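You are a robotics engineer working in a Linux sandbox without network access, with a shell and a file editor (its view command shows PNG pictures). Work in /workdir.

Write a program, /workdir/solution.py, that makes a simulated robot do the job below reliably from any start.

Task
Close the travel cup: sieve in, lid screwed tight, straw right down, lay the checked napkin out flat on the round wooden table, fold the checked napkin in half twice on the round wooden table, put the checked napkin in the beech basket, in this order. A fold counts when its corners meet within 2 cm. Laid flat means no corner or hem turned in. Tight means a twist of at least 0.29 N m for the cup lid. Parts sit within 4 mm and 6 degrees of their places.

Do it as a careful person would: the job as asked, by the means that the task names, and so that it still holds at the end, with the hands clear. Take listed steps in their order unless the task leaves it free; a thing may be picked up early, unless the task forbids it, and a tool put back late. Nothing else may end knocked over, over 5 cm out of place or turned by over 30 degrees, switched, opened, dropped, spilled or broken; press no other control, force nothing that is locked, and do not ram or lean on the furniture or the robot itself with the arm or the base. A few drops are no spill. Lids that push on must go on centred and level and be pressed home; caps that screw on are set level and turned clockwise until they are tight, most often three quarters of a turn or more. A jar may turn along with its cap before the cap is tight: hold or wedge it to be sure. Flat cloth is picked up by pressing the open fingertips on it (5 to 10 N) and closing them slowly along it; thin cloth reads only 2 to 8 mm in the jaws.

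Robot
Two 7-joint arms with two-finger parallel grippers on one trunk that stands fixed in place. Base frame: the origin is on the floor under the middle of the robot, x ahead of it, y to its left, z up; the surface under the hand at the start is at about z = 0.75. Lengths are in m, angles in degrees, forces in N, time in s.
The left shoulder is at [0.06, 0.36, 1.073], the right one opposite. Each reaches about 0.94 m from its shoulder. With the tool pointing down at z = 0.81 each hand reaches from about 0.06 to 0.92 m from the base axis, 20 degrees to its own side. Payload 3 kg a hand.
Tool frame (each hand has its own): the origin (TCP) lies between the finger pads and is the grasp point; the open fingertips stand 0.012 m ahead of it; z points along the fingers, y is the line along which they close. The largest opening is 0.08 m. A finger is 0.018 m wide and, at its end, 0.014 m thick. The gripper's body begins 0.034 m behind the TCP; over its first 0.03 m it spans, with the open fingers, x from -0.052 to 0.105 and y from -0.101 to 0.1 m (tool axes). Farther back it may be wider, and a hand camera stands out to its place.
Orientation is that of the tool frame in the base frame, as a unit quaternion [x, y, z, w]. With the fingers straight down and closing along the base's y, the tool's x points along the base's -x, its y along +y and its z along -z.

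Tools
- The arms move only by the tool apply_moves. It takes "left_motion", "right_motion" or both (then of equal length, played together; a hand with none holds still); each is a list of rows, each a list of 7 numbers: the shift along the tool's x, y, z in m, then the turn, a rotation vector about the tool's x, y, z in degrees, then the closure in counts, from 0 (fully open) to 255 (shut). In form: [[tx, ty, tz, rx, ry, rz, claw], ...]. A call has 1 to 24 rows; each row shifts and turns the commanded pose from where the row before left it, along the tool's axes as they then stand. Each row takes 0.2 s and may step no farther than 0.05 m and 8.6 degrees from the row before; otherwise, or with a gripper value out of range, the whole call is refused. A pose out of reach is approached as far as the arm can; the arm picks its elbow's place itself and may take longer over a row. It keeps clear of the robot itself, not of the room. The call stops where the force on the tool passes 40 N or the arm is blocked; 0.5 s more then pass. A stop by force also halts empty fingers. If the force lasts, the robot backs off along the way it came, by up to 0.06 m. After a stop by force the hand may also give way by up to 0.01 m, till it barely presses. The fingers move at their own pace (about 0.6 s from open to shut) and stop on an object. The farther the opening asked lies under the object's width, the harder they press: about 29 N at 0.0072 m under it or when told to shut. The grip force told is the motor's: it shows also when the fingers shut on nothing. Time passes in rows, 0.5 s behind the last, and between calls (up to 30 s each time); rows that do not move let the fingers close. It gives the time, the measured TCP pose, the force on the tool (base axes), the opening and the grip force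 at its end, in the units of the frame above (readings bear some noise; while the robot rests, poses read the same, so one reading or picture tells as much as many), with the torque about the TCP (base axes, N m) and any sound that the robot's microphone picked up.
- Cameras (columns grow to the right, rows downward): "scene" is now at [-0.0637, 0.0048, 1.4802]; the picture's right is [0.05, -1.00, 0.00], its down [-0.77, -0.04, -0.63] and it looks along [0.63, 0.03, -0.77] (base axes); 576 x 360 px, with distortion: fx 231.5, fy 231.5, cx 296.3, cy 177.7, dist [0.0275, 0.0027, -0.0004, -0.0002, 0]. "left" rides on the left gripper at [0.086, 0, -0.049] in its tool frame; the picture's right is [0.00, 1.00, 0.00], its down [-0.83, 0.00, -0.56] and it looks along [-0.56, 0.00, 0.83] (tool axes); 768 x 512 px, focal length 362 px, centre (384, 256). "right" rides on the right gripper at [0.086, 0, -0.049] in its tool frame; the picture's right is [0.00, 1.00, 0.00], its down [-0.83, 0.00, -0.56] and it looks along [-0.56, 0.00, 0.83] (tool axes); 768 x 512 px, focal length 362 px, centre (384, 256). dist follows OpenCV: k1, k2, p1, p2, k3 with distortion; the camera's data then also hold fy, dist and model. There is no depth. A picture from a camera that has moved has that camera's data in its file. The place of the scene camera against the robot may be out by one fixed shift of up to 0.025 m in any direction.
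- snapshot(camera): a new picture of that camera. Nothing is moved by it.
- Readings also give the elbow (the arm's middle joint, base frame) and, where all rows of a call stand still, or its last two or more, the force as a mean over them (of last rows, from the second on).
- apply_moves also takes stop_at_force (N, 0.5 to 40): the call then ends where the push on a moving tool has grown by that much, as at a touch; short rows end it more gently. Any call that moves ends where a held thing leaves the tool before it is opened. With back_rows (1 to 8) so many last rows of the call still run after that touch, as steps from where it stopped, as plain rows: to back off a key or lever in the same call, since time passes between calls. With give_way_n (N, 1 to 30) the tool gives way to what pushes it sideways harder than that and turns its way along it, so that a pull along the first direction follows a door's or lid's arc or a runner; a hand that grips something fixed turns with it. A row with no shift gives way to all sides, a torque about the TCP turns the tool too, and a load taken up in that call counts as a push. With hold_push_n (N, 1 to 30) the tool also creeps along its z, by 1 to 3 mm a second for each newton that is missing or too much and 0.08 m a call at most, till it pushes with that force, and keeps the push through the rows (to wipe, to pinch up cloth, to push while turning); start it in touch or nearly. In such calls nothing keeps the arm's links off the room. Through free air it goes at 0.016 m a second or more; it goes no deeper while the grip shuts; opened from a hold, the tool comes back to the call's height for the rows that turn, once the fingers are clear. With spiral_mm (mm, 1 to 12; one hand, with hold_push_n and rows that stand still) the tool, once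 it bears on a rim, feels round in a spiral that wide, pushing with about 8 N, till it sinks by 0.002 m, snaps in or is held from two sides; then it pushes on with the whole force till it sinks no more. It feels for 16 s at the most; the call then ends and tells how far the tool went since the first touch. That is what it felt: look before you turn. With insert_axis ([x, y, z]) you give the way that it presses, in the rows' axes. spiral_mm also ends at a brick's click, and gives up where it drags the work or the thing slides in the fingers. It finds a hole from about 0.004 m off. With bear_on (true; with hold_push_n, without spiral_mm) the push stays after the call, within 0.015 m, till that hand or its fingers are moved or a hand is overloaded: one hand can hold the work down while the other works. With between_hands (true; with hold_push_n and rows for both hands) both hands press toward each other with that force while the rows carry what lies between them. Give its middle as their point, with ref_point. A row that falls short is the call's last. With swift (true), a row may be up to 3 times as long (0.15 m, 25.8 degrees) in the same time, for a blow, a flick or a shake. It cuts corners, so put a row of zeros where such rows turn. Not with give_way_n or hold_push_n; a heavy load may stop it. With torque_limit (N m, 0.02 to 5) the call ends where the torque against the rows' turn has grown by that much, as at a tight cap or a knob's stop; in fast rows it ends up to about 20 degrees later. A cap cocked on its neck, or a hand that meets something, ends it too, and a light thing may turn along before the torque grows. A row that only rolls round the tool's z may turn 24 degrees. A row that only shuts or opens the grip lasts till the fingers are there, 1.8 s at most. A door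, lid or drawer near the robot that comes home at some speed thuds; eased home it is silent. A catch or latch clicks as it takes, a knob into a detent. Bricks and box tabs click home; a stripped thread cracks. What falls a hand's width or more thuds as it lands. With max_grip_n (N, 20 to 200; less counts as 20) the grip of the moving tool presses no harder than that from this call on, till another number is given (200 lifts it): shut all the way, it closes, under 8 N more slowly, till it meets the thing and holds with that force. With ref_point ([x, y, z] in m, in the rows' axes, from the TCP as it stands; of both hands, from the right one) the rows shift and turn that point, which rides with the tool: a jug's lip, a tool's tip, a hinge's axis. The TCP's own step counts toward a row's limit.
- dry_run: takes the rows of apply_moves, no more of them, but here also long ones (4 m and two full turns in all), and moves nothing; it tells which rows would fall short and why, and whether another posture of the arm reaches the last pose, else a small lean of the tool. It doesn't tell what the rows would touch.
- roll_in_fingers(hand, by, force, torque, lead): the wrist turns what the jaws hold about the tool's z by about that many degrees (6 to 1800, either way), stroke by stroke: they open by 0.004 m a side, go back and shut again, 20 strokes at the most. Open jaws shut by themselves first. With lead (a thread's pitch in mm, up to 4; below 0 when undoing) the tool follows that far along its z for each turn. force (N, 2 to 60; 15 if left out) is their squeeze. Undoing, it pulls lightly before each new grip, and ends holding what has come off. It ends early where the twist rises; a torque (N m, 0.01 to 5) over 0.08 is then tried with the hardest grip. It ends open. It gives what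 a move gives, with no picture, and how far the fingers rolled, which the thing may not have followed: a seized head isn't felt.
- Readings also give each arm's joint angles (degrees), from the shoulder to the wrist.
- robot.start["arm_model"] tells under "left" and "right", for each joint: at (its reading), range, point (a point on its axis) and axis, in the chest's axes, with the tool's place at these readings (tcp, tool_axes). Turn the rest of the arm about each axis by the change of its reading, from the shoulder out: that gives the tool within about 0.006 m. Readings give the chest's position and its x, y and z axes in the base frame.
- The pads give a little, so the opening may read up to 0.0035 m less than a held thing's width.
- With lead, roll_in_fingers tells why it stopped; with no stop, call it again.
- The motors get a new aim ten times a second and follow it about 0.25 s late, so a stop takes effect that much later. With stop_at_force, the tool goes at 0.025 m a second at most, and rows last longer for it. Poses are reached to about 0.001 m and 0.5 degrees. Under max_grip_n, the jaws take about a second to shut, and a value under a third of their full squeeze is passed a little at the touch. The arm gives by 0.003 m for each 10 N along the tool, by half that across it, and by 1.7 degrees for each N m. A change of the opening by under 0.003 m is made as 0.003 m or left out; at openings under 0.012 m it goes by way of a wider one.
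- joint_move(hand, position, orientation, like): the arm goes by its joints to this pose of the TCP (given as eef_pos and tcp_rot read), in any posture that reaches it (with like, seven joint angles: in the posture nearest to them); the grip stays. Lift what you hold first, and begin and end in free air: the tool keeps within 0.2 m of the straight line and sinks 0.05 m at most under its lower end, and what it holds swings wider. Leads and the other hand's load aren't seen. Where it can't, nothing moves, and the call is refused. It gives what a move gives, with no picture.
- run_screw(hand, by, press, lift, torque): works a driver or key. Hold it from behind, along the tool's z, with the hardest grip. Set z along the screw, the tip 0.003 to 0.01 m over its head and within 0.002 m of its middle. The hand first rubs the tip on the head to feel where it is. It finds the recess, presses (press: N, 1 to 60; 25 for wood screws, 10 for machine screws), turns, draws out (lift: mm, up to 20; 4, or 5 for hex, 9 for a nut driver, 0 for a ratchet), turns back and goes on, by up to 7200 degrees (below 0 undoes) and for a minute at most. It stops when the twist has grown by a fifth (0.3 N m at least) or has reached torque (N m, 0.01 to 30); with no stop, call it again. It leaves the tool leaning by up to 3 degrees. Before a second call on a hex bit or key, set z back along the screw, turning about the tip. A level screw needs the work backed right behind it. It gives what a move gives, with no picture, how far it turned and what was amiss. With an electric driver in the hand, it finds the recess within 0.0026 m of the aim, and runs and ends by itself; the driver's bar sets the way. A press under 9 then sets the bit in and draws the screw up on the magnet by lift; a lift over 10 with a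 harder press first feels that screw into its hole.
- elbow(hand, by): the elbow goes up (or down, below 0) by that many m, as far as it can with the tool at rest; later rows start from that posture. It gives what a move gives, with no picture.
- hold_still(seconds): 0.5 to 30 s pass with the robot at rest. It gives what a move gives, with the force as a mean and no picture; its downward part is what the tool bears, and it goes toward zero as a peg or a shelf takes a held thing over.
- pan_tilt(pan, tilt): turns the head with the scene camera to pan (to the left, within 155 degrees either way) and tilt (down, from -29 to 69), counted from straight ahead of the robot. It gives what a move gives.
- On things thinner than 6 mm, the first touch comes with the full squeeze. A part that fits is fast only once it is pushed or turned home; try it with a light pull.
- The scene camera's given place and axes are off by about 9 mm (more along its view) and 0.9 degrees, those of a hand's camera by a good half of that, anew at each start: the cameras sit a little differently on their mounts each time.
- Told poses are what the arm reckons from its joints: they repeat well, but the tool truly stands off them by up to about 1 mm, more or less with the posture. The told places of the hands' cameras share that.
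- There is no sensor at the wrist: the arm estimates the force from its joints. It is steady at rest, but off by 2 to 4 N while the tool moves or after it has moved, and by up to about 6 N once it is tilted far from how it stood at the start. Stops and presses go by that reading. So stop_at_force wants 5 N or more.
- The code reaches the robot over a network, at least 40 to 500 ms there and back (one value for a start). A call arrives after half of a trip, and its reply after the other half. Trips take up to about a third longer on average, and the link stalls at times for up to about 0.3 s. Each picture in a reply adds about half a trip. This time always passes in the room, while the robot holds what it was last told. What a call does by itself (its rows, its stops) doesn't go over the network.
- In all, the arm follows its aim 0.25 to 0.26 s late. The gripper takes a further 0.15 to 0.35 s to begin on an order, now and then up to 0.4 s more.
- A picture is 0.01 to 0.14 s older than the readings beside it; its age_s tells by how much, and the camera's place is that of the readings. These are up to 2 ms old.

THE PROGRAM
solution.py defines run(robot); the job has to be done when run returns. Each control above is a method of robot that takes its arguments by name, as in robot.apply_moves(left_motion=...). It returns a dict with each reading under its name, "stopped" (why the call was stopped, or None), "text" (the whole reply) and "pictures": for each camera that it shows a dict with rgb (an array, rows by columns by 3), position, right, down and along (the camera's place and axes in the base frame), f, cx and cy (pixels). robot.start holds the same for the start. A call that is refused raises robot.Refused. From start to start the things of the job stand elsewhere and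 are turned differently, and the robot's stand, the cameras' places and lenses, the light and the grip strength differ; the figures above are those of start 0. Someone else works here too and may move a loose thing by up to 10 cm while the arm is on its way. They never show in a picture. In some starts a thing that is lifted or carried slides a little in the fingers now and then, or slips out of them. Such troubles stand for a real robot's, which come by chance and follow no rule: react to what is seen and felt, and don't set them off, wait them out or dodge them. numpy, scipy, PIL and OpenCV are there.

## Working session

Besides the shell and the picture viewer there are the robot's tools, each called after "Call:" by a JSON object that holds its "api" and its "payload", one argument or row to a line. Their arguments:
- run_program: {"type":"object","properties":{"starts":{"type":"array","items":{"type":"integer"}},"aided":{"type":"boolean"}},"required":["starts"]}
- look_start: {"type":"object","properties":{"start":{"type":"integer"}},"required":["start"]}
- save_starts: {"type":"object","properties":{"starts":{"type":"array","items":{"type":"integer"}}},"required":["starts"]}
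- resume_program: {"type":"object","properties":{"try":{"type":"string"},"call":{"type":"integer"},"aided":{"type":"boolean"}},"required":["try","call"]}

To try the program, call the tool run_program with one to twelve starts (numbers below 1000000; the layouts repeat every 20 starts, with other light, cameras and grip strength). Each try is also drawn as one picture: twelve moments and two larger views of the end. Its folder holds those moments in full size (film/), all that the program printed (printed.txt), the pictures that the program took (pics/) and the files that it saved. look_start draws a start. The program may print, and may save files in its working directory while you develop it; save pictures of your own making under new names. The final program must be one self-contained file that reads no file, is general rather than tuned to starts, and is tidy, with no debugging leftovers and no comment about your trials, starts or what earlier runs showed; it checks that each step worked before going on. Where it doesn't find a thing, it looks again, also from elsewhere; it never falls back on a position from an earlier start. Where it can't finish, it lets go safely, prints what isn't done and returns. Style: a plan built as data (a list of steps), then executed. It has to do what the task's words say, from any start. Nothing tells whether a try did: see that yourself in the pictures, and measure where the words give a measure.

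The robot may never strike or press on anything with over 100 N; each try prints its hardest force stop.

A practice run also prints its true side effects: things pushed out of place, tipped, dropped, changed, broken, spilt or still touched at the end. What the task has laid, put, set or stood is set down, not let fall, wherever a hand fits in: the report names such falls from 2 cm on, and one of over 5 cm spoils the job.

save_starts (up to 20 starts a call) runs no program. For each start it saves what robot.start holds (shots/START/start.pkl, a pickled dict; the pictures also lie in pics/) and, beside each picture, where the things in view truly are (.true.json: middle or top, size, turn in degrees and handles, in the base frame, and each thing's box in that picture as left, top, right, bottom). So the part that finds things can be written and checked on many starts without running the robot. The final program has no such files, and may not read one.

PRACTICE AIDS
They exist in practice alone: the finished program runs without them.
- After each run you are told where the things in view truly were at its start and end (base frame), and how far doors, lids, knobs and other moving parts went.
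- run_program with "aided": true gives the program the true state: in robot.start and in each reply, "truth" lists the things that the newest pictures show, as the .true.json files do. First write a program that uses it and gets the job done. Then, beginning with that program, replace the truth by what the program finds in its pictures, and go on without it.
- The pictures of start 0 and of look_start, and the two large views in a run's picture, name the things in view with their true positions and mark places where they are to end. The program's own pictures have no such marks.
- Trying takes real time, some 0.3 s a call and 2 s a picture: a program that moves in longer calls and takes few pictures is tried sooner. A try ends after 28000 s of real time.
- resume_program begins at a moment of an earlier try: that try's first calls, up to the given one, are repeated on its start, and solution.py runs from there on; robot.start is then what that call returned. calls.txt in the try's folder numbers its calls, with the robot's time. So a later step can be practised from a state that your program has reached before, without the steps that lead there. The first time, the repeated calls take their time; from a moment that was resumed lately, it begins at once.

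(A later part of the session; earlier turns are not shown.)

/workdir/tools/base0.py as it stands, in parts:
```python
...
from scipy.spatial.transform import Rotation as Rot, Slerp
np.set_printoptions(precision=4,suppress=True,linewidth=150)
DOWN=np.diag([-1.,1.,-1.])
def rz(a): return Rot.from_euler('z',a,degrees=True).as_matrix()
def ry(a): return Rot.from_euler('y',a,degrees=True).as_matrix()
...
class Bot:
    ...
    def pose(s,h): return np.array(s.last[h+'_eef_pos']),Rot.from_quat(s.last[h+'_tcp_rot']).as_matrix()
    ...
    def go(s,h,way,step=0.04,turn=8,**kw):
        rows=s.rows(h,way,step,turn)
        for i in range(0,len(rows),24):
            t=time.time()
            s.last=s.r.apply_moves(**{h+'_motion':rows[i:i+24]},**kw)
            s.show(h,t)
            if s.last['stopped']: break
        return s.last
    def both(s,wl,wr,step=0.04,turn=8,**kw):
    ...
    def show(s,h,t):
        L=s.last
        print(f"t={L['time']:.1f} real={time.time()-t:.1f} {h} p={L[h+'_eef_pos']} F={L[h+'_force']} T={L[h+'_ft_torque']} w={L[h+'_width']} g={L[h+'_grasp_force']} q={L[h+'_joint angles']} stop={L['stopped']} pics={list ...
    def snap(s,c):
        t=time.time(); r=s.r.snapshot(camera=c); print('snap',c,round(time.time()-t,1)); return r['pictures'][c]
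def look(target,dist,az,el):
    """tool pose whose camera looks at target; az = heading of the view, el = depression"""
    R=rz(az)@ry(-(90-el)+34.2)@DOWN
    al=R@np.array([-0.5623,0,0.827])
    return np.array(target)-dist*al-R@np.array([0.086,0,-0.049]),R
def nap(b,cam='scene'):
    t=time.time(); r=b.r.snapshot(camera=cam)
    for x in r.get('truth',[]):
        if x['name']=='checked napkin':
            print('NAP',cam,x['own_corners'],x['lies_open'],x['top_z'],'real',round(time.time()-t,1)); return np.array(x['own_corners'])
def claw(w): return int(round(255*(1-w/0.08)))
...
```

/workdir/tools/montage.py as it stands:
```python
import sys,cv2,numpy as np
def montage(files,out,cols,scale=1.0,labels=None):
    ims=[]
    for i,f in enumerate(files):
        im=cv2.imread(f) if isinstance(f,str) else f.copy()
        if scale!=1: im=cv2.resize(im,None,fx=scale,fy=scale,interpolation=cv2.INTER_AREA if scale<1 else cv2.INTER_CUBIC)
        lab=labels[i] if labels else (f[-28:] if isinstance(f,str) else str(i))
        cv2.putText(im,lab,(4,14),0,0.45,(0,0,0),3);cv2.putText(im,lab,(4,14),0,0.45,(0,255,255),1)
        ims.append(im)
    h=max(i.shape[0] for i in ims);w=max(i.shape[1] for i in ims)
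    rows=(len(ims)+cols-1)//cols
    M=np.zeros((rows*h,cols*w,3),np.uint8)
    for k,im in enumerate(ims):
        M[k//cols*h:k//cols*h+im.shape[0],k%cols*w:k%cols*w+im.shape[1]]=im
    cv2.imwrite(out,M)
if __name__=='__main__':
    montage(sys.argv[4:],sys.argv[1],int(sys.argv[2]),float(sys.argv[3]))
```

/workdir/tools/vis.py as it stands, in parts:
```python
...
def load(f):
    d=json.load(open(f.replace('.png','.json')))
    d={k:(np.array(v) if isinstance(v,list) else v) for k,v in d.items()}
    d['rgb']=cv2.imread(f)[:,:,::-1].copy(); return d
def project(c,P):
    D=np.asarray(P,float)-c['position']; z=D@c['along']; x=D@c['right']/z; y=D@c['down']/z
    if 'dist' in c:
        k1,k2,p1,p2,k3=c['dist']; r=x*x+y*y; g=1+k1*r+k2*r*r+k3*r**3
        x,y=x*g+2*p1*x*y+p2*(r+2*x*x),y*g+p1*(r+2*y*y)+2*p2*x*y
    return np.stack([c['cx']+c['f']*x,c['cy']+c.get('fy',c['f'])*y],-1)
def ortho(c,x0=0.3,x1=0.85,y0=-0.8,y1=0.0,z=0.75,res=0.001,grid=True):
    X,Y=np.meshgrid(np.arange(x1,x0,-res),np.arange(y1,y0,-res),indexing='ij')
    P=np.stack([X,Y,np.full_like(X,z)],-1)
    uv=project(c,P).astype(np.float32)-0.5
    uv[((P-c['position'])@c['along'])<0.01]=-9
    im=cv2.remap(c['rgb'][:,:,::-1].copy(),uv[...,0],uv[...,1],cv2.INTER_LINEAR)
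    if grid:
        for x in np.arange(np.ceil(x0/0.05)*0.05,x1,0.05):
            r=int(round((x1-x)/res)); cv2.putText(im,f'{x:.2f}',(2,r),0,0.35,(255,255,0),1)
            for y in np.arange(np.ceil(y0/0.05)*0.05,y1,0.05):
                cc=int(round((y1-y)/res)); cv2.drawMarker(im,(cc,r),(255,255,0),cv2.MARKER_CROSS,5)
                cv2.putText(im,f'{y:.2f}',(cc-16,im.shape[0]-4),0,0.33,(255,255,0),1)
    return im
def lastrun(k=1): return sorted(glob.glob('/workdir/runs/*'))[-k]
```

View /workdir/tmp/a.png

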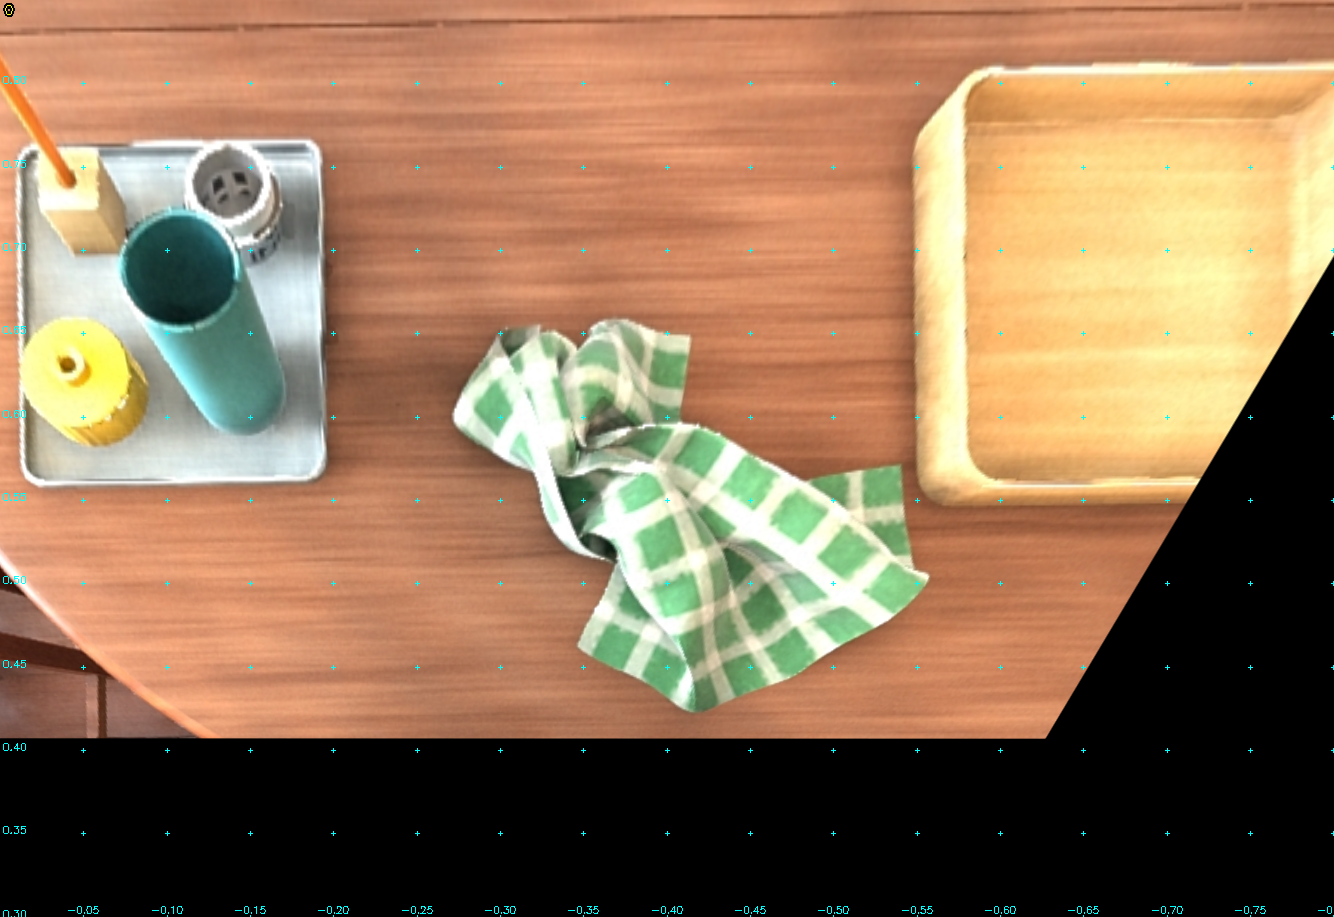

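```bash
cd /workdir; cat >> tools/base0.py <<'E'
def hand(az,tilt,front=False):
    R=rz(az)@ry(-tilt)@DOWN
    return R@rz(180) if front else R
def sync(b,pairs,step=0.04,turn=8,**kw):
    pl,pr=b.pose('left'),b.pose('right'); wl=[];wr=[]
    for pair in pairs:
        n=pair[2] if len(pair)>2 else 1; new=[]
        for (p,R),w in zip((pl,pr),pair[:2]):
            q=p if w[0] is None else np.array(w[0],float); Q=R if w[1] is None else w[1]
            n=max(n,int(np.ceil(np.linalg.norm(q-p)/step)),int(np.ceil(np.degrees(Rot.from_matrix(R.T@Q).magnitude())/turn)))
            new.append((q,Q,w[2] if len(w)>2 else None))
        wl.append((*new[0],n)); wr.append((*new[1],n)); pl,pr=new[0][:2],new[1][:2]
    b.both(wl,wr,1,90,**kw)
def u(a): return np.array([np.cos(np.radians(a)),np.sin(np.radians(a)),0])
def pinch(b,h,xy,R,w=0.04,push=6,z=0.75,above=0.04):
    t=np.arccos(-R[2,2]); tip=np.array([xy[0],xy[1],z+0.007*np.sin(t)])-0.012*R[:,2]
    b.go(h,[(tip+[0,0,above],R,claw(w)),(tip+[0,0,0.008],R)])
    b.go(h,[(tip-[0,0,0.008],R)],step=0.004,stop_at_force=5)
    b.go(h,[(None,None,None,2),(None,None,255,5)],hold_push_n=push)
E
cat tools/base0.py > solution.py; cat >> solution.py <<'E'
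def run(robot):
    b=Bot(robot)
    v={0.5548:0,0.5278:1,0.5493:2}[robot.start['left_eef_pos'][0]]
    d,w=[(0.02,0.055),(0.02,0.022),(0.03,0.036)][v]
    D=np.array([0.457,-0.339,0.75]); C=np.array([0.563,-0.534,0.75])
    sync(b,[(([0.5,0.1,1.08],hand(-120,0)),([0.5,-0.5,1.05],hand(70,0))),
            (([0.42,-0.15,1.0],hand(-60,20,True)),([0.5,-0.62,1.0],hand(140,0)))])
    pinch(b,'left',D+d*u(-75),hand(-75,25,True),w)
    nap(b,'left')
    b.go('left',[([0.44,-0.33,0.80],None),([0.42,-0.25,0.86],hand(-60,25,True))],step=0.02)
    c=nap(b,'right')
    pinch(b,'right',c[2]+d*u(140),hand(140,0),w)
    nap(b,'right')
    sync(b,[(([0.43,-0.25,0.9],None),([0.52,-0.50,0.86],None)),
            (([0.48,-0.23,1.12],hand(-45,45,True)),([0.48,-0.50,1.12],hand(45,0)))],step=0.025)
    nap(b,'scene')
    sync(b,[(([0.71,-0.23,1.10],hand(-45,45,True)),([0.71,-0.50,1.10],hand(45,0)))],step=0.03)
    nap(b,'scene')
    sync(b,[(([0.69,-0.23,1.05],hand(-45,45,True)),([0.69,-0.50,1.05],hand(45,0))),
            (([0.45,-0.23,0.80],hand(-45,25,True)),([0.45,-0.50,0.80],hand(45,0))),
            (([0.41,-0.23,0.77],hand(-45,25,True)),([0.41,-0.50,0.77],hand(45,0)))],step=0.025)
    nap(b,'scene'); nap(b,'left')
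    sync(b,[((None,None,claw(0.05)),(None,None,claw(0.05)),4),(([0.38,-0.2,0.85],None),([0.38,-0.53,0.85],None)),(([0.35,0.1,1.0],None),look([0.55,-0.37,0.75],0.35,0,85))])
    nap(b,'right')
E
```

```text
(no output)
```

Call:
{"api": "run_program", "payload": {
  "starts": [0,2,3],
  "aided": true
}}

```text
start 0: the program ran to its end; ended at 50 s after 21 calls; force stops 2, the hardest at 40 N; side effects: none; picture: runs/004_start0/film.png
truly, at the start (base frame, m): travel cup middle [0.611, -0.141, 0.814], turned -90.0 degrees; pip sieve middle [0.708, -0.143, 0.773], turned -90.0 degrees; drinking straw middle [0.711, -0.056, 0.849], turned -90.0 degrees; cup lid middle [0.611, -0.054, 0.774], turned -90.0 degrees; checked napkin middle [0.548, -0.379, 0.767], its own corners [[0.65, -0.32, 0.752], [0.642, -0.41, 0.751], [0.563, -0.534, 0.751], [0.457, -0.339, 0.752]], 32% lying open; round wooden table top [0.833, -0.381, 0.75], turned -90.0 degrees; beech basket inside top [0.651, -0.656, 0.755], turned -90.0 degrees; cup tray middle [0.656, -0.101, 0.772], turned -90.0 degrees
truly, at the end (base frame, m): travel cup middle [0.611, -0.141, 0.814], turned -90.0 degrees; pip sieve middle [0.708, -0.143, 0.773], turned -90.0 degrees; drinking straw middle [0.711, -0.056, 0.849], turned -90.0 degrees; cup lid middle [0.611, -0.054, 0.774], turned -90.0 degrees; checked napkin middle [0.604, -0.468, 0.763], its own corners [[0.793, -0.475, 0.751], [0.679, -0.474, 0.786], [0.404, -0.514, 0.761], [0.569, -0.444, 0.75]], 35% lying open; round wooden table top [0.833, -0.381, 0.75], turned -90.0 degrees; beech basket inside top [0.66, -0.653, 0.755], turned -94.0 degrees; beech basket middle [0.66, -0.653, 0.77], turned -94.0 degrees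; cup tray middle [0.656, -0.101, 0.772], turned -90.0 degrees; blue striped towel middle [0.405, 0.299, 0.619], its own corners [[0.295, 0.35, 0.601], [0.328, 0.234, 0.601], [0.49, 0.3, 0.638], [0.519, 0.356, 0.603]], 25% lying open
31.4, 22.2, 20.6, -174.0] stop=stopped in row 12 (right hand): the force on the tool changed by as much as was asked; the commanded pose now lies on the row's line, as far along as the tool got pics=[]
t=31.8 real=51.9 right p=[0.5486, -0.5216, 0.7633] F=[-1.9, 0.8, 7.7] T=[0.01, 0.12, -0.12] w=0.0025 g=14.0 q=[-1.0, 30.6, -14.3, 131.5, 21.8, 20.0, -174.2] stop=None pics=[]
NAP right [[0.65, -0.319, 0.752], [0.645, -0.409, 0.751], [0.559, -0.53, 0.761], [0.457, -0.339, 0.752]] 0.31 0.801 real 1.7
t=35.8 real=33.4 left p=[0.4804, -0.23, 1.1197] F=[-0.2, -0.1, -1.4] T=[-0.13, 0.0, 0.01] w=0.0 g=23.0 q=[54.3, 13.9, -1.3, 110.2, -26.3, 12.5, -148.3] stop=None pics=[]
t=35.8 real=33.4 right p=[0.4795, -0.4997, 1.1183] F=[-0.5, -1.1, 0.1] T=[0.07, 0.02, -0.08] w=0.0025 g=14.3 q=[2.6, -21.5, -18.9, 133.0, -7.3, 67.6, -56.8] stop=None pics=[]
NAP scene [[0.623, -0.471, 0.751], [0.518, -0.458, 0.821], [0.469, -0.509, 1.116], [0.477, -0.405, 0.891]] 0.14 1.121 real 2.1
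t=38.8 real=18.5 left p=[0.7087, -0.2305, 1.1002] F=[0.9, -0.6, 0.2] T=[-0.04, 0.2, 0.05] w=0.0 g=22.6 q=[34.2, 45.0, 11.9, 65.9, -10.3, 25.0, -178.4] stop=None pics=[]
t=38.8 real=18.5 right p=[0.7099, -0.4991, 1.0994] F=[-1.2, -0.8, -0.9] T=[0.05, -0.02, -0.02] w=0.0025 g=13.5 q=[2.9, 21.0, -18.1, 87.0, 6.7, 73.3, -61.3] stop=None pics=[]
NAP scene [[0.807, -0.496, 0.751], [0.759, -0.467, 0.803], [0.7, -0.509, 1.098], [0.71, -0.418, 0.868]] 0.11 1.102 real 1.6
t=44.2 real=39.9 left p=[0.4107, -0.2299, 0.7706] F=[1.0, 0.5, 1.4] T=[-0.14, 0.21, 0.12] w=0.0 g=22.3 q=[66.4, 45.8, -9.0, 108.7, -16.8, 1.7, -146.5] stop=None pics=[]
t=44.2 real=39.9 right p=[0.4117, -0.4993, 0.7685] F=[-0.9, 1.0, 0.3] T=[-0.21, -0.01, 0.14] w=0.0025 g=14.0 q=[-9.6, 17.7, -7.3, 156.6, 20.3, 6.5, -82.0] stop=None pics=[]
NAP scene [[0.793, -0.474, 0.751], [0.679, -0.474, 0.786], [0.402, -0.509, 0.766], [0.569, -0.445, 0.75]] 0.35 0.8 real 2.7
NAP left [[0.793, -0.474, 0.751], [0.679, -0.474, 0.786], [0.402, -0.509, 0.767], [0.569, -0.445, 0.75]] 0.35 0.8 real 2.0
t=49.9 real=16.9 left p=[0.3511, 0.0982, 1.0011] F=[0.9, 1.1, 1.5] T=[-0.08, 0.29, -0.18] w=0.0499 g=0.1 q=[60.3, -32.4, -25.7, 168.3, -30.4, 18.6, -162.5] stop=None pics=[]
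t=49.9 real=16.9 right p=[0.5692, -0.3712, 1.0139] F=[-0.1, -0.4, -0.4] T=[-0.02, 0.12, -0.06] w=0.0495 g=0.0 q=[6.7, 14.6, -8.4, 105.6, 1.0, 88.8, -2.1] stop=None pics=[]
NAP right [[0.793, -0.475, 0.751], [0.679, -0.474, 0.786], [0.404, -0.514, 0.761], [0.569, -0.444, 0.75]] 0.35 0.8 real 2.1

start 2: the program ran to its end; ended at 39 s after 21 calls; force stops 1, the hardest at 40 N; side effects: none; picture: runs/004_start2/film.png
truly, at the start (base frame, m): travel cup middle [0.611, -0.141, 0.814], turned -90.0 degrees; pip sieve middle [0.708, -0.143, 0.773], turned -90.0 degrees; drinking straw middle [0.711, -0.056, 0.849], turned -90.0 degrees; cup lid middle [0.611, -0.054, 0.774], turned -90.0 degrees; checked napkin middle [0.548, -0.379, 0.767], its own corners [[0.65, -0.32, 0.752], [0.642, -0.41, 0.751], [0.563, -0.534, 0.751], [0.457, -0.339, 0.752]], 32% lying open; round wooden table top [0.833, -0.381, 0.75], turned -90.0 degrees; beech basket inside top [0.651, -0.656, 0.755], turned -90.0 degrees; cup tray middle [0.656, -0.101, 0.772], turned -90.0 degrees
truly, at the end (base frame, m): travel cup middle [0.611, -0.141, 0.814], turned -90.0 degrees; pip sieve middle [0.708, -0.143, 0.773], turned -90.0 degrees; drinking straw middle [0.711, -0.056, 0.849], turned -90.0 degrees; cup lid middle [0.611, -0.054, 0.774], turned -90.0 degrees; checked napkin middle [0.547, -0.378, 0.767], its own corners [[0.65, -0.32, 0.752], [0.642, -0.41, 0.751], [0.563, -0.533, 0.751], [0.453, -0.336, 0.757]], 32% lying open; round wooden table top [0.833, -0.381, 0.75], turned -90.0 degrees; beech basket inside top [0.654, -0.653, 0.755], turned -92.0 degrees; cup tray middle [0.656, -0.101, 0.772], turned -90.0 degrees; beech basket middle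 [0.654, -0.653, 0.77], turned -92.0 degrees; blue striped towel middle [0.405, 0.299, 0.619], its own corners [[0.295, 0.35, 0.601], [0.328, 0.234, 0.601], [0.49, 0.3, 0.638], [0.519, 0.356, 0.603]], 25% lying open
0.0217 g=0.1 q=[-1.5, 24.2, -15.0, 133.6, 15.4, 23.5, -169.3] stop=stopped in row 2 (right hand): the force on the tool changed by as much as was asked; the commanded pose now lies on the row's line, as far along as the tool got pics=[]
t=22.8 real=8.8 right p=[0.5477, -0.5236, 0.8023] F=[-1.0, -3.0, 5.3] T=[-0.03, 0.02, 0.0] w=0.0 g=27.7 q=[-1.6, 24.3, -15.1, 133.3, 15.0, 24.0, -169.1] stop=None pics=[]
NAP right [[0.65, -0.32, 0.752], [0.642, -0.41, 0.751], [0.563, -0.533, 0.751], [0.453, -0.336, 0.757]] 0.32 0.801 real 1.9
t=26.5 real=6.7 left p=[0.4791, -0.2305, 1.1196] F=[1.9, 0.3, 0.7] T=[0.13, 0.14, -0.28] w=0.0 g=26.8 q=[57.6, 13.8, -4.5, 110.3, -24.9, 12.5, -149.2] stop=None pics=[]
t=26.5 real=6.7 right p=[0.4798, -0.5, 1.1176] F=[1.0, -1.5, -1.8] T=[0.01, -0.09, 0.03] w=0.0 g=27.9 q=[-2.7, -20.8, -14.1, 132.9, -5.5, 67.5, -58.7] stop=None pics=[]
NAP scene [[0.65, -0.32, 0.752], [0.642, -0.41, 0.751], [0.563, -0.533, 0.751], [0.453, -0.336, 0.757]] 0.32 0.801 real 1.2
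t=29.6 real=3.5 left p=[0.7093, -0.2313, 1.1006] F=[-0.3, 1.1, 0.3] T=[0.13, 0.01, -0.27] w=0.0 g=26.8 q=[35.4, 45.1, 10.2, 65.5, -7.6, 24.8, -179.7] stop=None pics=[]
t=29.6 real=3.5 right p=[0.7101, -0.4995, 1.1004] F=[-0.3, 0.3, 0.8] T=[0.04, 0.05, -0.07] w=0.0 g=28.2 q=[-1.5, 20.4, -12.8, 87.2, 4.7, 72.9, -60.0] stop=None pics=[]
NAP scene [[0.65, -0.32, 0.752], [0.642, -0.41, 0.751], [0.563, -0.533, 0.751], [0.453, -0.336, 0.757]] 0.32 0.801 real 1.1
t=35.0 real=5.5 left p=[0.4111, -0.2278, 0.7691] F=[1.4, 0.9, 1.1] T=[0.17, 0.16, -0.19] w=0.0 g=26.5 q=[67.3, 45.9, -9.6, 109.2, -13.2, 1.3, -149.7] stop=None pics=[]
t=35.0 real=5.5 right p=[0.4107, -0.4996, 0.7698] F=[1.4, -0.8, -0.2] T=[0.03, 0.04, -0.2] w=0.0 g=28.0 q=[-11.0, 17.3, -6.2, 157.1, 19.1, 6.0, -81.0] stop=None pics=[]
NAP scene [[0.65, -0.32, 0.752], [0.642, -0.41, 0.751], [0.563, -0.533, 0.751], [0.453, -0.336, 0.757]] 0.32 0.801 real 1.4
NAP left [[0.65, -0.32, 0.752], [0.642, -0.41, 0.751], [0.563, -0.533, 0.751], [0.453, -0.336, 0.757]] 0.32 0.801 real 0.7
t=39.4 real=3.7 left p=[0.3504, 0.099, 1.0009] F=[2.0, 0.3, 1.5] T=[0.1, 0.17, -0.33] w=0.0499 g=0.0 q=[64.5, -33.7, -31.3, 167.9, -37.2, 20.0, -158.3] stop=None pics=[]
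t=39.4 real=3.7 right p=[0.5709, -0.3699, 1.0135] F=[0.8, 0.4, 0.5] T=[-0.24, -0.14, 0.07] w=0.0499 g=0.1 q=[5.0, 15.1, -6.5, 104.8, 0.9, 89.5, -1.7] stop=None pics=[]
NAP right [[0.65, -0.32, 0.752], [0.642, -0.41, 0.751], [0.563, -0.533, 0.751], [0.453, -0.336, 0.757]] 0.32 0.801 real 1.0

start 3: the program ran to its end; ended at 45 s after 21 calls; force stops 0; side effects: none; picture: runs/004_start3/film.png
truly, at the start (base frame, m): travel cup middle [0.611, -0.141, 0.814], turned -90.0 degrees; pip sieve middle [0.708, -0.143, 0.773], turned -90.0 degrees; drinking straw middle [0.711, -0.056, 0.849], turned -90.0 degrees; cup lid middle [0.611, -0.054, 0.774], turned -90.0 degrees; checked napkin middle [0.548, -0.379, 0.767], its own corners [[0.65, -0.32, 0.752], [0.642, -0.41, 0.751], [0.563, -0.534, 0.751], [0.457, -0.339, 0.752]], 32% lying open; round wooden table top [0.833, -0.381, 0.75], turned -90.0 degrees; beech basket inside top [0.651, -0.656, 0.755], turned -90.0 degrees; cup tray middle [0.656, -0.101, 0.772], turned -90.0 degrees
truly, at the end (base frame, m): travel cup middle [0.611, -0.141, 0.814], turned -90.0 degrees; pip sieve middle [0.708, -0.143, 0.773], turned -90.0 degrees; drinking straw middle [0.711, -0.056, 0.849], turned -90.0 degrees; cup lid middle [0.611, -0.054, 0.774], turned -90.0 degrees; checked napkin middle [0.604, -0.475, 0.766], its own corners [[0.717, -0.488, 0.751], [0.674, -0.4, 0.752], [0.381, -0.517, 0.759], [0.659, -0.381, 0.779]], 23% lying open; round wooden table top [0.833, -0.381, 0.75], turned -90.0 degrees; beech basket inside top [0.651, -0.656, 0.755], turned -90.0 degrees; cup tray middle [0.656, -0.101, 0.772], turned -90.0 degrees; beech basket middle [0.651, -0.656, 0.77],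 turned -90.0 degrees; blue striped towel middle [0.405, 0.299, 0.619], its own corners [[0.295, 0.35, 0.601], [0.328, 0.234, 0.601], [0.49, 0.3, 0.638], [0.519, 0.356, 0.603]], 25% lying open
28.4, 20.5, -178.3] stop=stopped in row 4 (right hand): the force on the tool changed by as much as was asked; the commanded pose now lies on the row's line, as far along as the tool got pics=[]
t=25.8 real=17.0 right p=[0.5405, -0.5149, 0.7631] F=[-1.0, -0.2, 6.6] T=[0.08, -0.02, -0.03] w=0.0021 g=33.1 q=[4.9, 30.5, -18.7, 133.0, 28.5, 19.7, -178.4] stop=None pics=[]
NAP right [[0.65, -0.32, 0.752], [0.644, -0.409, 0.751], [0.564, -0.535, 0.76], [0.454, -0.338, 0.752]] 0.31 0.801 real 2.7
t=30.5 real=30.6 left p=[0.4801, -0.2298, 1.1198] F=[0.5, 1.1, -1.0] T=[-0.12, -0.04, -0.03] w=0.0 g=21.4 q=[59.9, 13.8, -7.0, 110.6, -22.3, 12.0, -151.0] stop=None pics=[]
t=30.5 real=30.6 right p=[0.4812, -0.4997, 1.1194] F=[-0.4, 1.1, -2.1] T=[-0.13, -0.15, -0.05] w=0.0021 g=33.2 q=[10.6, -22.4, -25.9, 132.4, -10.4, 68.4, -54.8] stop=None pics=[]
NAP scene [[0.581, -0.424, 0.751], [0.489, -0.43, 0.826], [0.461, -0.518, 1.119], [0.571, -0.439, 0.837]] 0.11 1.119 real 3.1
t=33.4 real=16.8 left p=[0.7099, -0.231, 1.102] F=[1.0, 1.2, -0.8] T=[-0.16, -0.08, 0.02] w=0.0 g=21.9 q=[36.7, 45.1, 8.2, 65.0, -5.6, 25.3, -181.1] stop=None pics=[]
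t=33.4 real=16.8 right p=[0.7107, -0.4994, 1.1001] F=[0.6, 0.2, 1.6] T=[-0.03, 0.01, -0.02] w=0.0021 g=32.9 q=[9.2, 22.0, -26.0, 86.8, 10.0, 73.4, -62.8] stop=None pics=[]
NAP scene [[0.738, -0.467, 0.751], [0.727, -0.405, 0.81], [0.69, -0.518, 1.099], [0.799, -0.428, 0.818]] 0.09 1.099 real 3.3
t=38.7 real=45.7 left p=[0.4117, -0.2298, 0.7682] F=[1.9, 0.9, -0.6] T=[-0.23, 0.17, -0.08] w=0.0 g=22.0 q=[69.0, 46.5, -10.5, 108.9, -7.1, 1.3, -154.5] stop=None pics=[]
t=38.7 real=45.7 right p=[0.4086, -0.5019, 0.7704] F=[0.2, -0.2, 0.7] T=[0.15, -0.16, -0.07] w=0.0021 g=33.1 q=[-2.6, 17.8, -12.5, 156.3, 29.7, 7.6, -89.1] stop=None pics=[]
NAP scene [[0.717, -0.489, 0.751], [0.674, -0.399, 0.753], [0.389, -0.521, 0.771], [0.657, -0.38, 0.778]] 0.22 0.801 real 4.1
NAP left [[0.717, -0.489, 0.751], [0.674, -0.399, 0.753], [0.389, -0.521, 0.771], [0.657, -0.38, 0.778]] 0.22 0.801 real 5.6
t=44.2 real=17.1 left p=[0.3498, 0.0994, 0.9988] F=[0.5, -0.6, -1.8] T=[-0.01, -0.07, 0.2] w=0.05 g=0.1 q=[68.3, -34.7, -36.2, 167.5, -43.4, 21.3, -154.1] stop=None pics=[]
t=44.2 real=17.1 right p=[0.5707, -0.37, 1.0131] F=[-0.3, -1.0, -1.3] T=[0.0, -0.07, -0.06] w=0.05 g=0.1 q=[17.0, 15.7, -19.5, 105.0, 3.3, 89.3, -4.0] stop=None pics=[]
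NAP right [[0.717, -0.488, 0.751], [0.674, -0.4, 0.752], [0.381, -0.517, 0.759], [0.659, -0.381, 0.779]] 0.23 0.801 real 2.6
```

```bash
cd /workdir; ls runs
```

```text
002_start0
003_start0
004_start0
004_start2
004_start3
```

```bash
cd /workdir; for s in 0 2 3; do echo == $s; head -16 runs/004_start$s/printed.txt | sed 's/pics=.*//; s/T=\[[^]]*\]//; s/the commanded.*//' | cut -c1-250; done; python3 tools/montage.py tmp/a.png 3 0.6 $(for s in 0 2 3; do ls runs/004_start$s/pics/*.png | sed -n 4,6p; done)
```

```text
== 0
t=5.4 real=9.3 left p=[0.4547, -0.0408, 1.0356] F=[0.7, 1.4, 0.2]  w=0.08 g=0.0 q=[31.4, -0.7, 14.5, 128.7, -4.3, 39.7, -138.2] stop=None 
t=5.4 real=9.3 right p=[0.4998, -0.5676, 1.0223] F=[-0.3, 0.1, 0.5]  w=0.08 g=0.2 q=[4.0, -8.0, -28.8, 134.3, -4.8, 52.9, -131.2] stop=None 
t=7.4 real=4.5 left p=[0.4194, -0.1504, 1.0004] F=[0.1, 0.3, 0.1]  w=0.08 g=0.0 q=[32.9, 10.8, 21.9, 123.5, -3.9, 26.7, -183.2] stop=None 
t=7.4 real=4.5 right p=[0.4995, -0.6201, 1.0003] F=[0.1, -0.7, 1.1]  w=0.08 g=0.1 q=[3.1, -1.6, -33.6, 131.3, -1.4, 50.0, -169.6] stop=None 
t=9.9 real=6.1 left p=[0.4615, -0.3526, 0.772] F=[0.2, 1.5, -0.3]  w=0.0547 g=0.0 q=[47.3, 66.5, 17.6, 69.3, -16.8, 22.6, -189.5] stop=None 
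t=11.4 real=8.7 left p=[0.4615, -0.3535, 0.7653] F=[1.7, -0.7, 0.7]  w=0.0547 g=0.1 q=[47.3, 67.7, 17.7, 68.3, -17.1, 22.4, -189.5] stop=stopped in row 5 (left hand): the force on the tool changed by as much as was asked; 
t=12.8 real=7.5 left p=[0.4619, -0.3544, 0.7651] F=[1.4, 0.3, 1.7]  w=0.0437 g=0.0 q=[47.4, 68.0, 17.8, 67.8, -17.1, 22.6, -189.6] stop=stopped in row 3 (left hand): the force on the tool passed its limit at 40 N (the readings are from after the stop
NAP left [[0.65, -0.32, 0.752], [0.642, -0.41, 0.751], [0.563, -0.534, 0.751], [0.457, -0.339, 0.752]] 0.32 0.801 real 1.5
t=15.2 real=4.7 left p=[0.4201, -0.2495, 0.8599] F=[0.7, -0.5, -0.5]  w=0.0 g=22.7 q=[49.5, 36.9, 8.8, 108.3, -18.8, 10.5, -167.1] stop=None 
NAP right [[0.65, -0.32, 0.752], [0.642, -0.41, 0.751], [0.563, -0.534, 0.751], [0.457, -0.339, 0.752]] 0.32 0.801 real 2.2
t=17.3 real=5.4 right p=[0.5476, -0.522, 0.801] F=[-0.4, -0.7, 1.6]  w=0.0552 g=0.8 q=[3.5, 25.1, -19.4, 133.3, 19.2, 24.2, -171.6] stop=stopped in row 7 (right hand): the force on the tool passed its limit at 40 N (the readings are from after the st
t=20.2 real=11.2 right p=[0.5478, -0.5209, 0.7632] F=[-0.3, 0.6, 0.9]  w=0.055 g=0.1 q=[-0.3, 30.6, -14.9, 131.4, 22.2, 20.6, -174.0] stop=stopped in row 12 (right hand): the force on the tool changed by as much as was asked; 
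t=31.8 real=51.9 right p=[0.5486, -0.5216, 0.7633] F=[-1.9, 0.8, 7.7]  w=0.0025 g=14.0 q=[-1.0, 30.6, -14.3, 131.5, 21.8, 20.0, -174.2] stop=None 
NAP right [[0.65, -0.319, 0.752], [0.645, -0.409, 0.751], [0.559, -0.53, 0.761], [0.457, -0.339, 0.752]] 0.31 0.801 real 1.7
t=35.8 real=33.4 left p=[0.4804, -0.23, 1.1197] F=[-0.2, -0.1, -1.4]  w=0.0 g=23.0 q=[54.3, 13.9, -1.3, 110.2, -26.3, 12.5, -148.3] stop=None 
t=35.8 real=33.4 right p=[0.4795, -0.4997, 1.1183] F=[-0.5, -1.1, 0.1]  w=0.0025 g=14.3 q=[2.6, -21.5, -18.9, 133.0, -7.3, 67.6, -56.8] stop=None 
== 2
t=5.4 real=11.6 left p=[0.4549, -0.0405, 1.0346] F=[3.1, 2.8, 0.1]  w=0.08 g=0.1 q=[33.8, -0.6, 12.1, 128.7, -4.0, 39.6, -138.4] stop=None 
t=5.4 real=11.6 right p=[0.5001, -0.5675, 1.022] F=[0.8, -0.4, 1.1]  w=0.08 g=0.1 q=[-2.0, -7.6, -23.0, 134.3, -3.5, 52.7, -132.0] stop=None 
t=7.4 real=6.9 left p=[0.419, -0.1501, 0.9995] F=[2.7, 3.0, 0.6]  w=0.08 g=0.0 q=[35.1, 10.6, 19.7, 123.7, -3.1, 26.4, -183.8] stop=None 
t=7.4 real=6.9 right p=[0.4998, -0.6197, 1.0008] F=[0.1, -0.9, 0.6]  w=0.08 g=0.0 q=[-2.9, -1.5, -27.6, 131.2, -0.9, 50.0, -169.9] stop=None 
t=9.8 real=7.3 left p=[0.4613, -0.3534, 0.7721] F=[0.7, 0.7, 0.5]  w=0.0217 g=0.1 q=[48.7, 66.3, 15.8, 69.0, -12.8, 22.7, -191.9] stop=None 
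t=11.3 real=9.0 left p=[0.4613, -0.3536, 0.7659] F=[0.8, -0.5, 0.7]  w=0.0217 g=0.2 q=[48.8, 67.2, 15.8, 68.3, -13.1, 22.4, -191.7] stop=stopped in row 5 (left hand): the force on the tool changed by as much as was asked; 
t=14.7 real=18.1 left p=[0.4626, -0.3558, 0.7656] F=[0.2, -1.0, 7.7]  w=0.0 g=27.3 q=[48.9, 67.7, 15.8, 67.7, -13.3, 22.0, -191.6] stop=None 
NAP left [[0.65, -0.32, 0.752], [0.642, -0.41, 0.751], [0.563, -0.534, 0.751], [0.454, -0.34, 0.751]] 0.31 0.801 real 1.8
t=17.1 real=11.4 left p=[0.4199, -0.2498, 0.8567] F=[2.9, 2.1, -1.0]  w=0.0 g=26.8 q=[52.1, 37.1, 6.5, 108.1, -14.7, 10.8, -169.7] stop=None 
NAP right [[0.65, -0.32, 0.752], [0.642, -0.41, 0.751], [0.563, -0.534, 0.751], [0.453, -0.336, 0.757]] 0.32 0.801 real 3.0
t=19.3 real=6.6 right p=[0.5475, -0.5228, 0.8023] F=[1.3, -1.3, 2.5]  w=0.0217 g=0.3 q=[-1.3, 24.2, -15.2, 133.6, 15.4, 23.4, -169.2] stop=stopped in row 7 (right hand): the force on the tool passed its limit at 40 N (the readings are from after the 
t=20.3 real=2.7 right p=[0.5474, -0.5226, 0.8024] F=[0.9, -1.7, 0.8]  w=0.0217 g=0.1 q=[-1.5, 24.2, -15.0, 133.6, 15.4, 23.5, -169.3] stop=stopped in row 2 (right hand): the force on the tool changed by as much as was asked; 
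t=22.8 real=8.8 right p=[0.5477, -0.5236, 0.8023] F=[-1.0, -3.0, 5.3]  w=0.0 g=27.7 q=[-1.6, 24.3, -15.1, 133.3, 15.0, 24.0, -169.1] stop=None 
NAP right [[0.65, -0.32, 0.752], [0.642, -0.41, 0.751], [0.563, -0.533, 0.751], [0.453, -0.336, 0.757]] 0.32 0.801 real 1.9
t=26.5 real=6.7 left p=[0.4791, -0.2305, 1.1196] F=[1.9, 0.3, 0.7]  w=0.0 g=26.8 q=[57.6, 13.8, -4.5, 110.3, -24.9, 12.5, -149.2] stop=None 
t=26.5 real=6.7 right p=[0.4798, -0.5, 1.1176] F=[1.0, -1.5, -1.8]  w=0.0 g=27.9 q=[-2.7, -20.8, -14.1, 132.9, -5.5, 67.5, -58.7] stop=None 
== 3
t=5.5 real=8.9 left p=[0.4548, -0.041, 1.0361] F=[0.2, 0.9, -1.1]  w=0.08 g=0.1 q=[34.6, -0.7, 11.3, 128.6, -3.9, 39.7, -138.6] stop=None 
t=5.5 real=8.9 right p=[0.4998, -0.5678, 1.0216] F=[1.1, -0.3, 0.1]  w=0.08 g=0.0 q=[9.3, -8.2, -34.1, 134.2, -5.6, 53.1, -130.4] stop=None 
t=7.8 real=6.1 left p=[0.4197, -0.1497, 1.0004] F=[1.1, -0.9, -0.8]  w=0.08 g=0.1 q=[35.9, 10.5, 18.9, 123.7, -2.9, 26.5, -183.9] stop=None 
t=7.8 real=6.1 right p=[0.4997, -0.6206, 0.9996] F=[0.8, -0.9, 0.3]  w=0.08 g=0.1 q=[8.6, -1.4, -39.1, 131.0, -1.2, 50.3, -169.9] stop=None 
t=10.5 real=8.4 left p=[0.4641, -0.3631, 0.7726] F=[-0.4, 0.2, 0.3]  w=0.0359 g=0.0 q=[49.8, 68.3, 15.3, 64.8, -12.4, 24.5, -192.0] stop=None 
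t=12.2 real=9.4 left p=[0.4636, -0.3644, 0.7667] F=[0.8, 0.5, 0.2]  w=0.0359 g=0.0 q=[50.0, 69.4, 15.4, 63.8, -12.7, 24.4, -191.8] stop=stopped in row 5 (left hand): the force on the tool changed by as much as was asked; 
t=14.7 real=15.8 left p=[0.4644, -0.3659, 0.7663] F=[0.8, -0.4, 6.0]  w=0.0 g=21.6 q=[49.9, 69.8, 15.7, 63.2, -12.9, 24.2, -192.2] stop=None 
NAP left [[0.65, -0.32, 0.752], [0.642, -0.41, 0.751], [0.563, -0.534, 0.751], [0.456, -0.339, 0.751]] 0.31 0.801 real 3.2
t=17.8 real=10.1 left p=[0.4192, -0.2503, 0.8559] F=[-0.3, 0.5, -2.3]  w=0.0 g=21.8 q=[52.8, 37.1, 6.1, 108.3, -10.9, 10.2, -172.7] stop=None 
NAP right [[0.65, -0.32, 0.752], [0.642, -0.41, 0.751], [0.563, -0.534, 0.751], [0.454, -0.338, 0.752]] 0.32 0.801 real 3.4
t=20.7 real=5.4 right p=[0.54, -0.5149, 0.7695] F=[0.5, -1.5, 1.7]  w=0.0359 g=0.1 q=[5.9, 29.7, -19.9, 133.1, 28.0, 21.2, -177.9] stop=None 
t=22.2 real=5.7 right p=[0.5398, -0.5146, 0.7634] F=[1.1, 0.0, 3.4]  w=0.0359 g=0.0 q=[5.1, 30.5, -19.0, 132.8, 28.4, 20.5, -178.3] stop=stopped in row 4 (right hand): the force on the tool changed by as much as was asked; 
t=25.8 real=17.0 right p=[0.5405, -0.5149, 0.7631] F=[-1.0, -0.2, 6.6]  w=0.0021 g=33.1 q=[4.9, 30.5, -18.7, 133.0, 28.5, 19.7, -178.4] stop=None 
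NAP right [[0.65, -0.32, 0.752], [0.644, -0.409, 0.751], [0.564, -0.535, 0.76], [0.454, -0.338, 0.752]] 0.31 0.801 real 2.7
t=30.5 real=30.6 left p=[0.4801, -0.2298, 1.1198] F=[0.5, 1.1, -1.0]  w=0.0 g=21.4 q=[59.9, 13.8, -7.0, 110.6, -22.3, 12.0, -151.0] stop=None 
t=30.5 real=30.6 right p=[0.4812, -0.4997, 1.1194] F=[-0.4, 1.1, -2.1]  w=0.0021 g=33.2 q=[10.6, -22.4, -25.9, 132.4, -10.4, 68.4, -54.8] stop=None 
```

View /workdir/tmp/a.png

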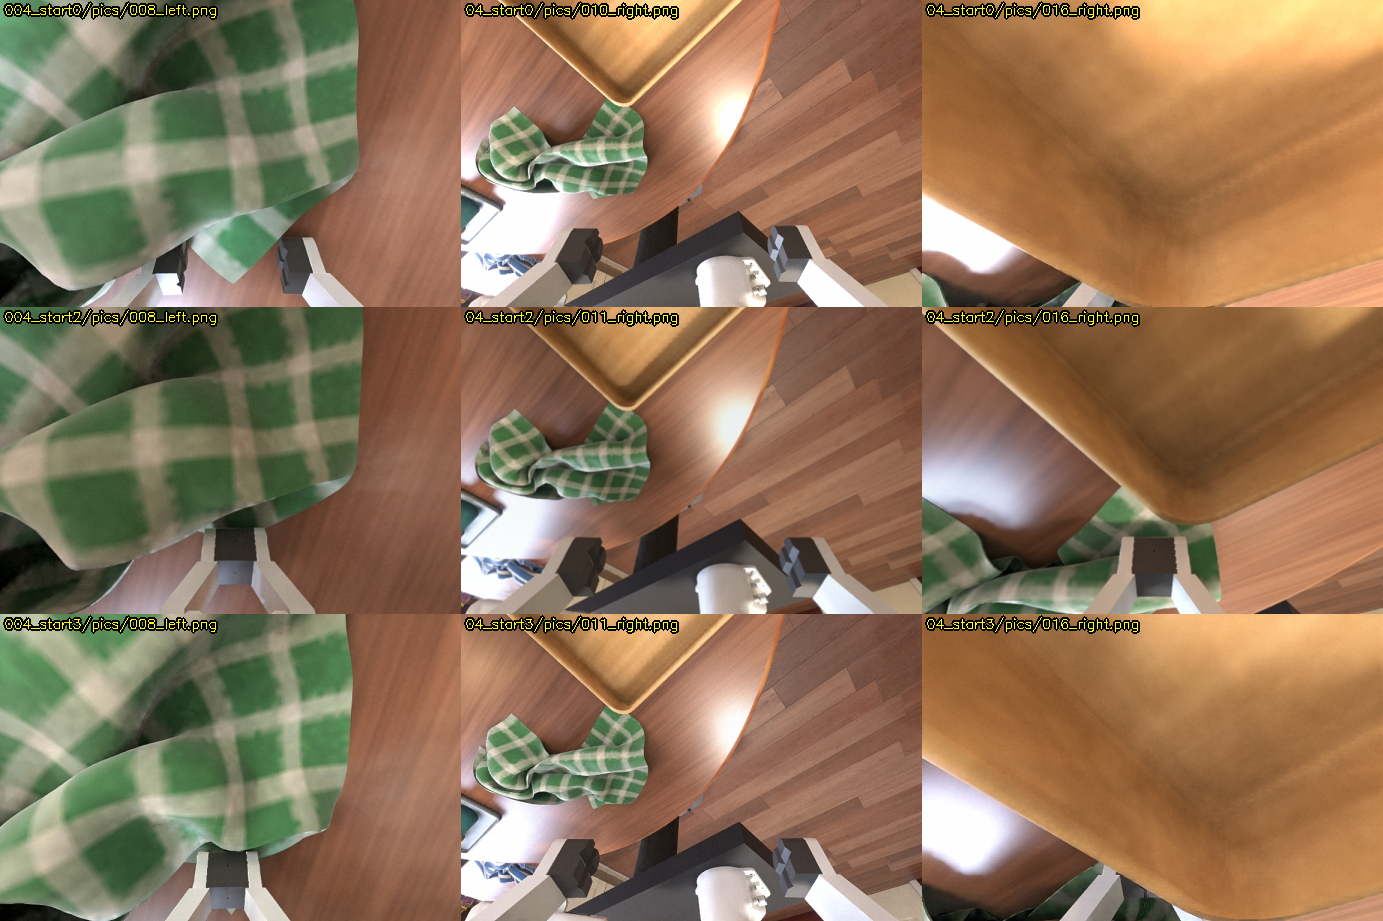

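```bash
cd /workdir; python3 - <<'E'
import pickle
ids={pickle.load(open(f'shots/{s}/start.pkl','rb'))['left_eef_pos'][0]:s for s in range(20)}
s=open('tools/base0.py').read()
s=s.replace("np.set_printoptions","import builtins\ndef print(*a):\n    with open('log.txt','a') as f: builtins.print(*a,file=f)\nnp.set_printoptions",1)
s=s.replace(""" T={L[h+'_ft_torque']}""","").replace(""" stop={L['stopped']} pics={list(L.get('pictures',{}))}""",""" {(L['stopped'] or '')[:75]}""")
s+=f"IDS={ids}\n"
s+='''
def project(c,P):
    D=np.asarray(P,float)-c['position']; z=D@c['along']; x=D@c['right']/z; y=D@c['down']/z
    return np.stack([c['cx']+c['f']*x,c['cy']+c['f']*y],-1)
def truth(r,name):
    for x in r.get('truth',[]):
        if x['name']==name: return x
def survey(b,h='right'):
    r=b.r.snapshot(camera=h); x=truth(r,'checked napkin'); c=r['pictures'][h]
    print('NAP',x['own_corners'],x['lies_open'],x['top_z'])
    rgb=cv2.GaussianBlur(c['rgb'].astype(np.float32),(0,0),1)+1
    green=(rgb[...,1]>1.1*rgb[...,0])&(rgb[...,1]>rgb[...,2])
    m=(rgb[...,0]<1.2*rgb[...,1])&(cv2.dilate(green.astype(np.uint8),np.ones((21,21)))>0)
    out=[]
    for p in x['own_corners']:
        g=np.array([[i,j,0] for i in range(-28,29) for j in range(-28,29) if 12**2<i*i+j*j<28**2])*0.001
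        uv=np.clip(project(c,p+g).astype(int),0,[767,511]); k=m[uv[:,1],uv[:,0]]
        d=g[k].mean(0) if k.any() else np.ones(3); out.append(np.degrees(np.arctan2(d[1],d[0])))
    print('dirs',np.round(out))
    return np.array(x['own_corners']),out
def wrap(a,mid=0,per=360): return (a-mid+per/2)%per-per/2+mid
def pinch(b,h,xy,R,w=0.04,push=7,z=0.75,above=0.07,n=5):
    t=np.arccos(-R[2,2]); tip=np.array([xy[0],xy[1],z+0.009*np.sin(t)])-0.012*R[:,2]
    b.go(h,[(tip+[0,0,above],R,claw(w)),(tip+[0,0,0.008],R)])
    b.go(h,[(tip-[0,0,0.008],R)],step=0.004,stop_at_force=5)
    b.go(h,[(None,None,None,2),(None,None,255,n)],hold_push_n=push)
    b.claw[h]=255
    return b.last[h+'_width']
'''
open('tools/base0.py','w').write(s)
E
cat tools/base0.py > solution.py; cat >> solution.py <<'E'
# variant: (d along diagonal, lateral shift, closing direction rel. to the diagonal (for a near-left corner), opening)
V={0:(0.02,0,90,0.022),2:(0.03,0,90,0.036),3:(0.02,0,90,0.05),6:(0.012,0,0,0.04),8:(0.03,0,0,0.03),14:(0.016,-0.005,45,0.04),16:(0.016,0.005,-45,0.04),
   4:(0.02,0,0,0.03),11:(0.025,0,90,0.03),9:(0.008,0,0,0.03)}
def run(robot):
    b=Bot(robot)
    s=IDS[robot.start['left_eef_pos'][0]]; d,lat,rel,w=V[s]
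    O=np.array(truth(robot.start,'round wooden table')['top'])-[0.833,-0.381,0.75]
    def at(*p): return O+np.array(p)
    def grab(h,c,a,sg,mid):
        yaw=wrap(a+sg*rel+90,mid,180)
        for k in range(2):
            wd=pinch(b,h,c+(d+0.004*k)*u(a)+sg*lat*u(a+90),hand(yaw,0),w)
            builtins.print(h,wd,end='; ')
            if wd>0.0005: break
            b.go(h,[(b.pose(h)[0]+[0,0,0.03],None,claw(w))])
        return yaw-a
    D=at(0.457,-0.339,0.75)
    sync(b,[((at(0.42,0.05,1.0),hand(-45,0)),(at(0.46,-0.35,0.95),hand(0,0)))])
    off=grab('right',D,-75,1,0)
    b.snap('right')
    b.go('right',[(at(0.45,-0.33,0.80),None),(at(0.44,-0.25,0.80),hand(-60+off,0)),(at(0.45,-0.21,0.768),None)],step=0.02)
    b.snap('right')
    b.go('right',[(None,None,claw(0.04),3),(at(0.45,-0.21,0.84),None),(at(0.45,-0.3,0.98),None),look(at(0.52,-0.37,0.75),0.33,0,85)])
    c,a=survey(b)
    b.go('right',[(at(0.5,-0.55,0.98),hand(0,0))])
    b.go('left',[(at(0.42,-0.2,0.98),None)])
    ol=grab('left',c[3],a[3],1,-45)
    b.go('left',[(b.pose('left')[0]+[0,0,0.02],None)])
    orr=grab('right',c[2],a[2],-1,wrap(a[2],45)-45+20)
    orr=wrap(orr+45,20)-45
    ol=wrap(ol-45,-45)+45
    def L(t): return rz(-45)@ry(-t)@rz(45)@hand(-45+ol,0)
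    Rr=hand(45+orr,0)
    g=0.155-0.7*d-0.006
    def pair(x,z,t): return ((at(x,-0.365+g,z),L(t)),(at(x,-0.365-g,z),Rr))
    sync(b,[((b.pose('left')[0]+[0,0,0.05],None),(b.pose('right')[0]+[0,0,0.07],None)),pair(0.46,1.13,0)],step=0.03)
    nap(b,'scene')
    sync(b,[pair(0.71,1.10,45)],step=0.03)
    nap(b,'scene')
    sync(b,[pair(0.69,1.04,45),pair(0.45,0.80,0),pair(0.41,0.77,0)],step=0.025)
    nap(b,'left'); nap(b,'right')
    sync(b,[((None,None,claw(0.04)),(None,None,claw(0.04)),3),pair(0.40,0.85,0),((at(0.35,0.05,1.0),None),look(at(0.55,-0.37,0.75),0.35,0,85))])
    survey(b)
E
```

```text
(no output)
```

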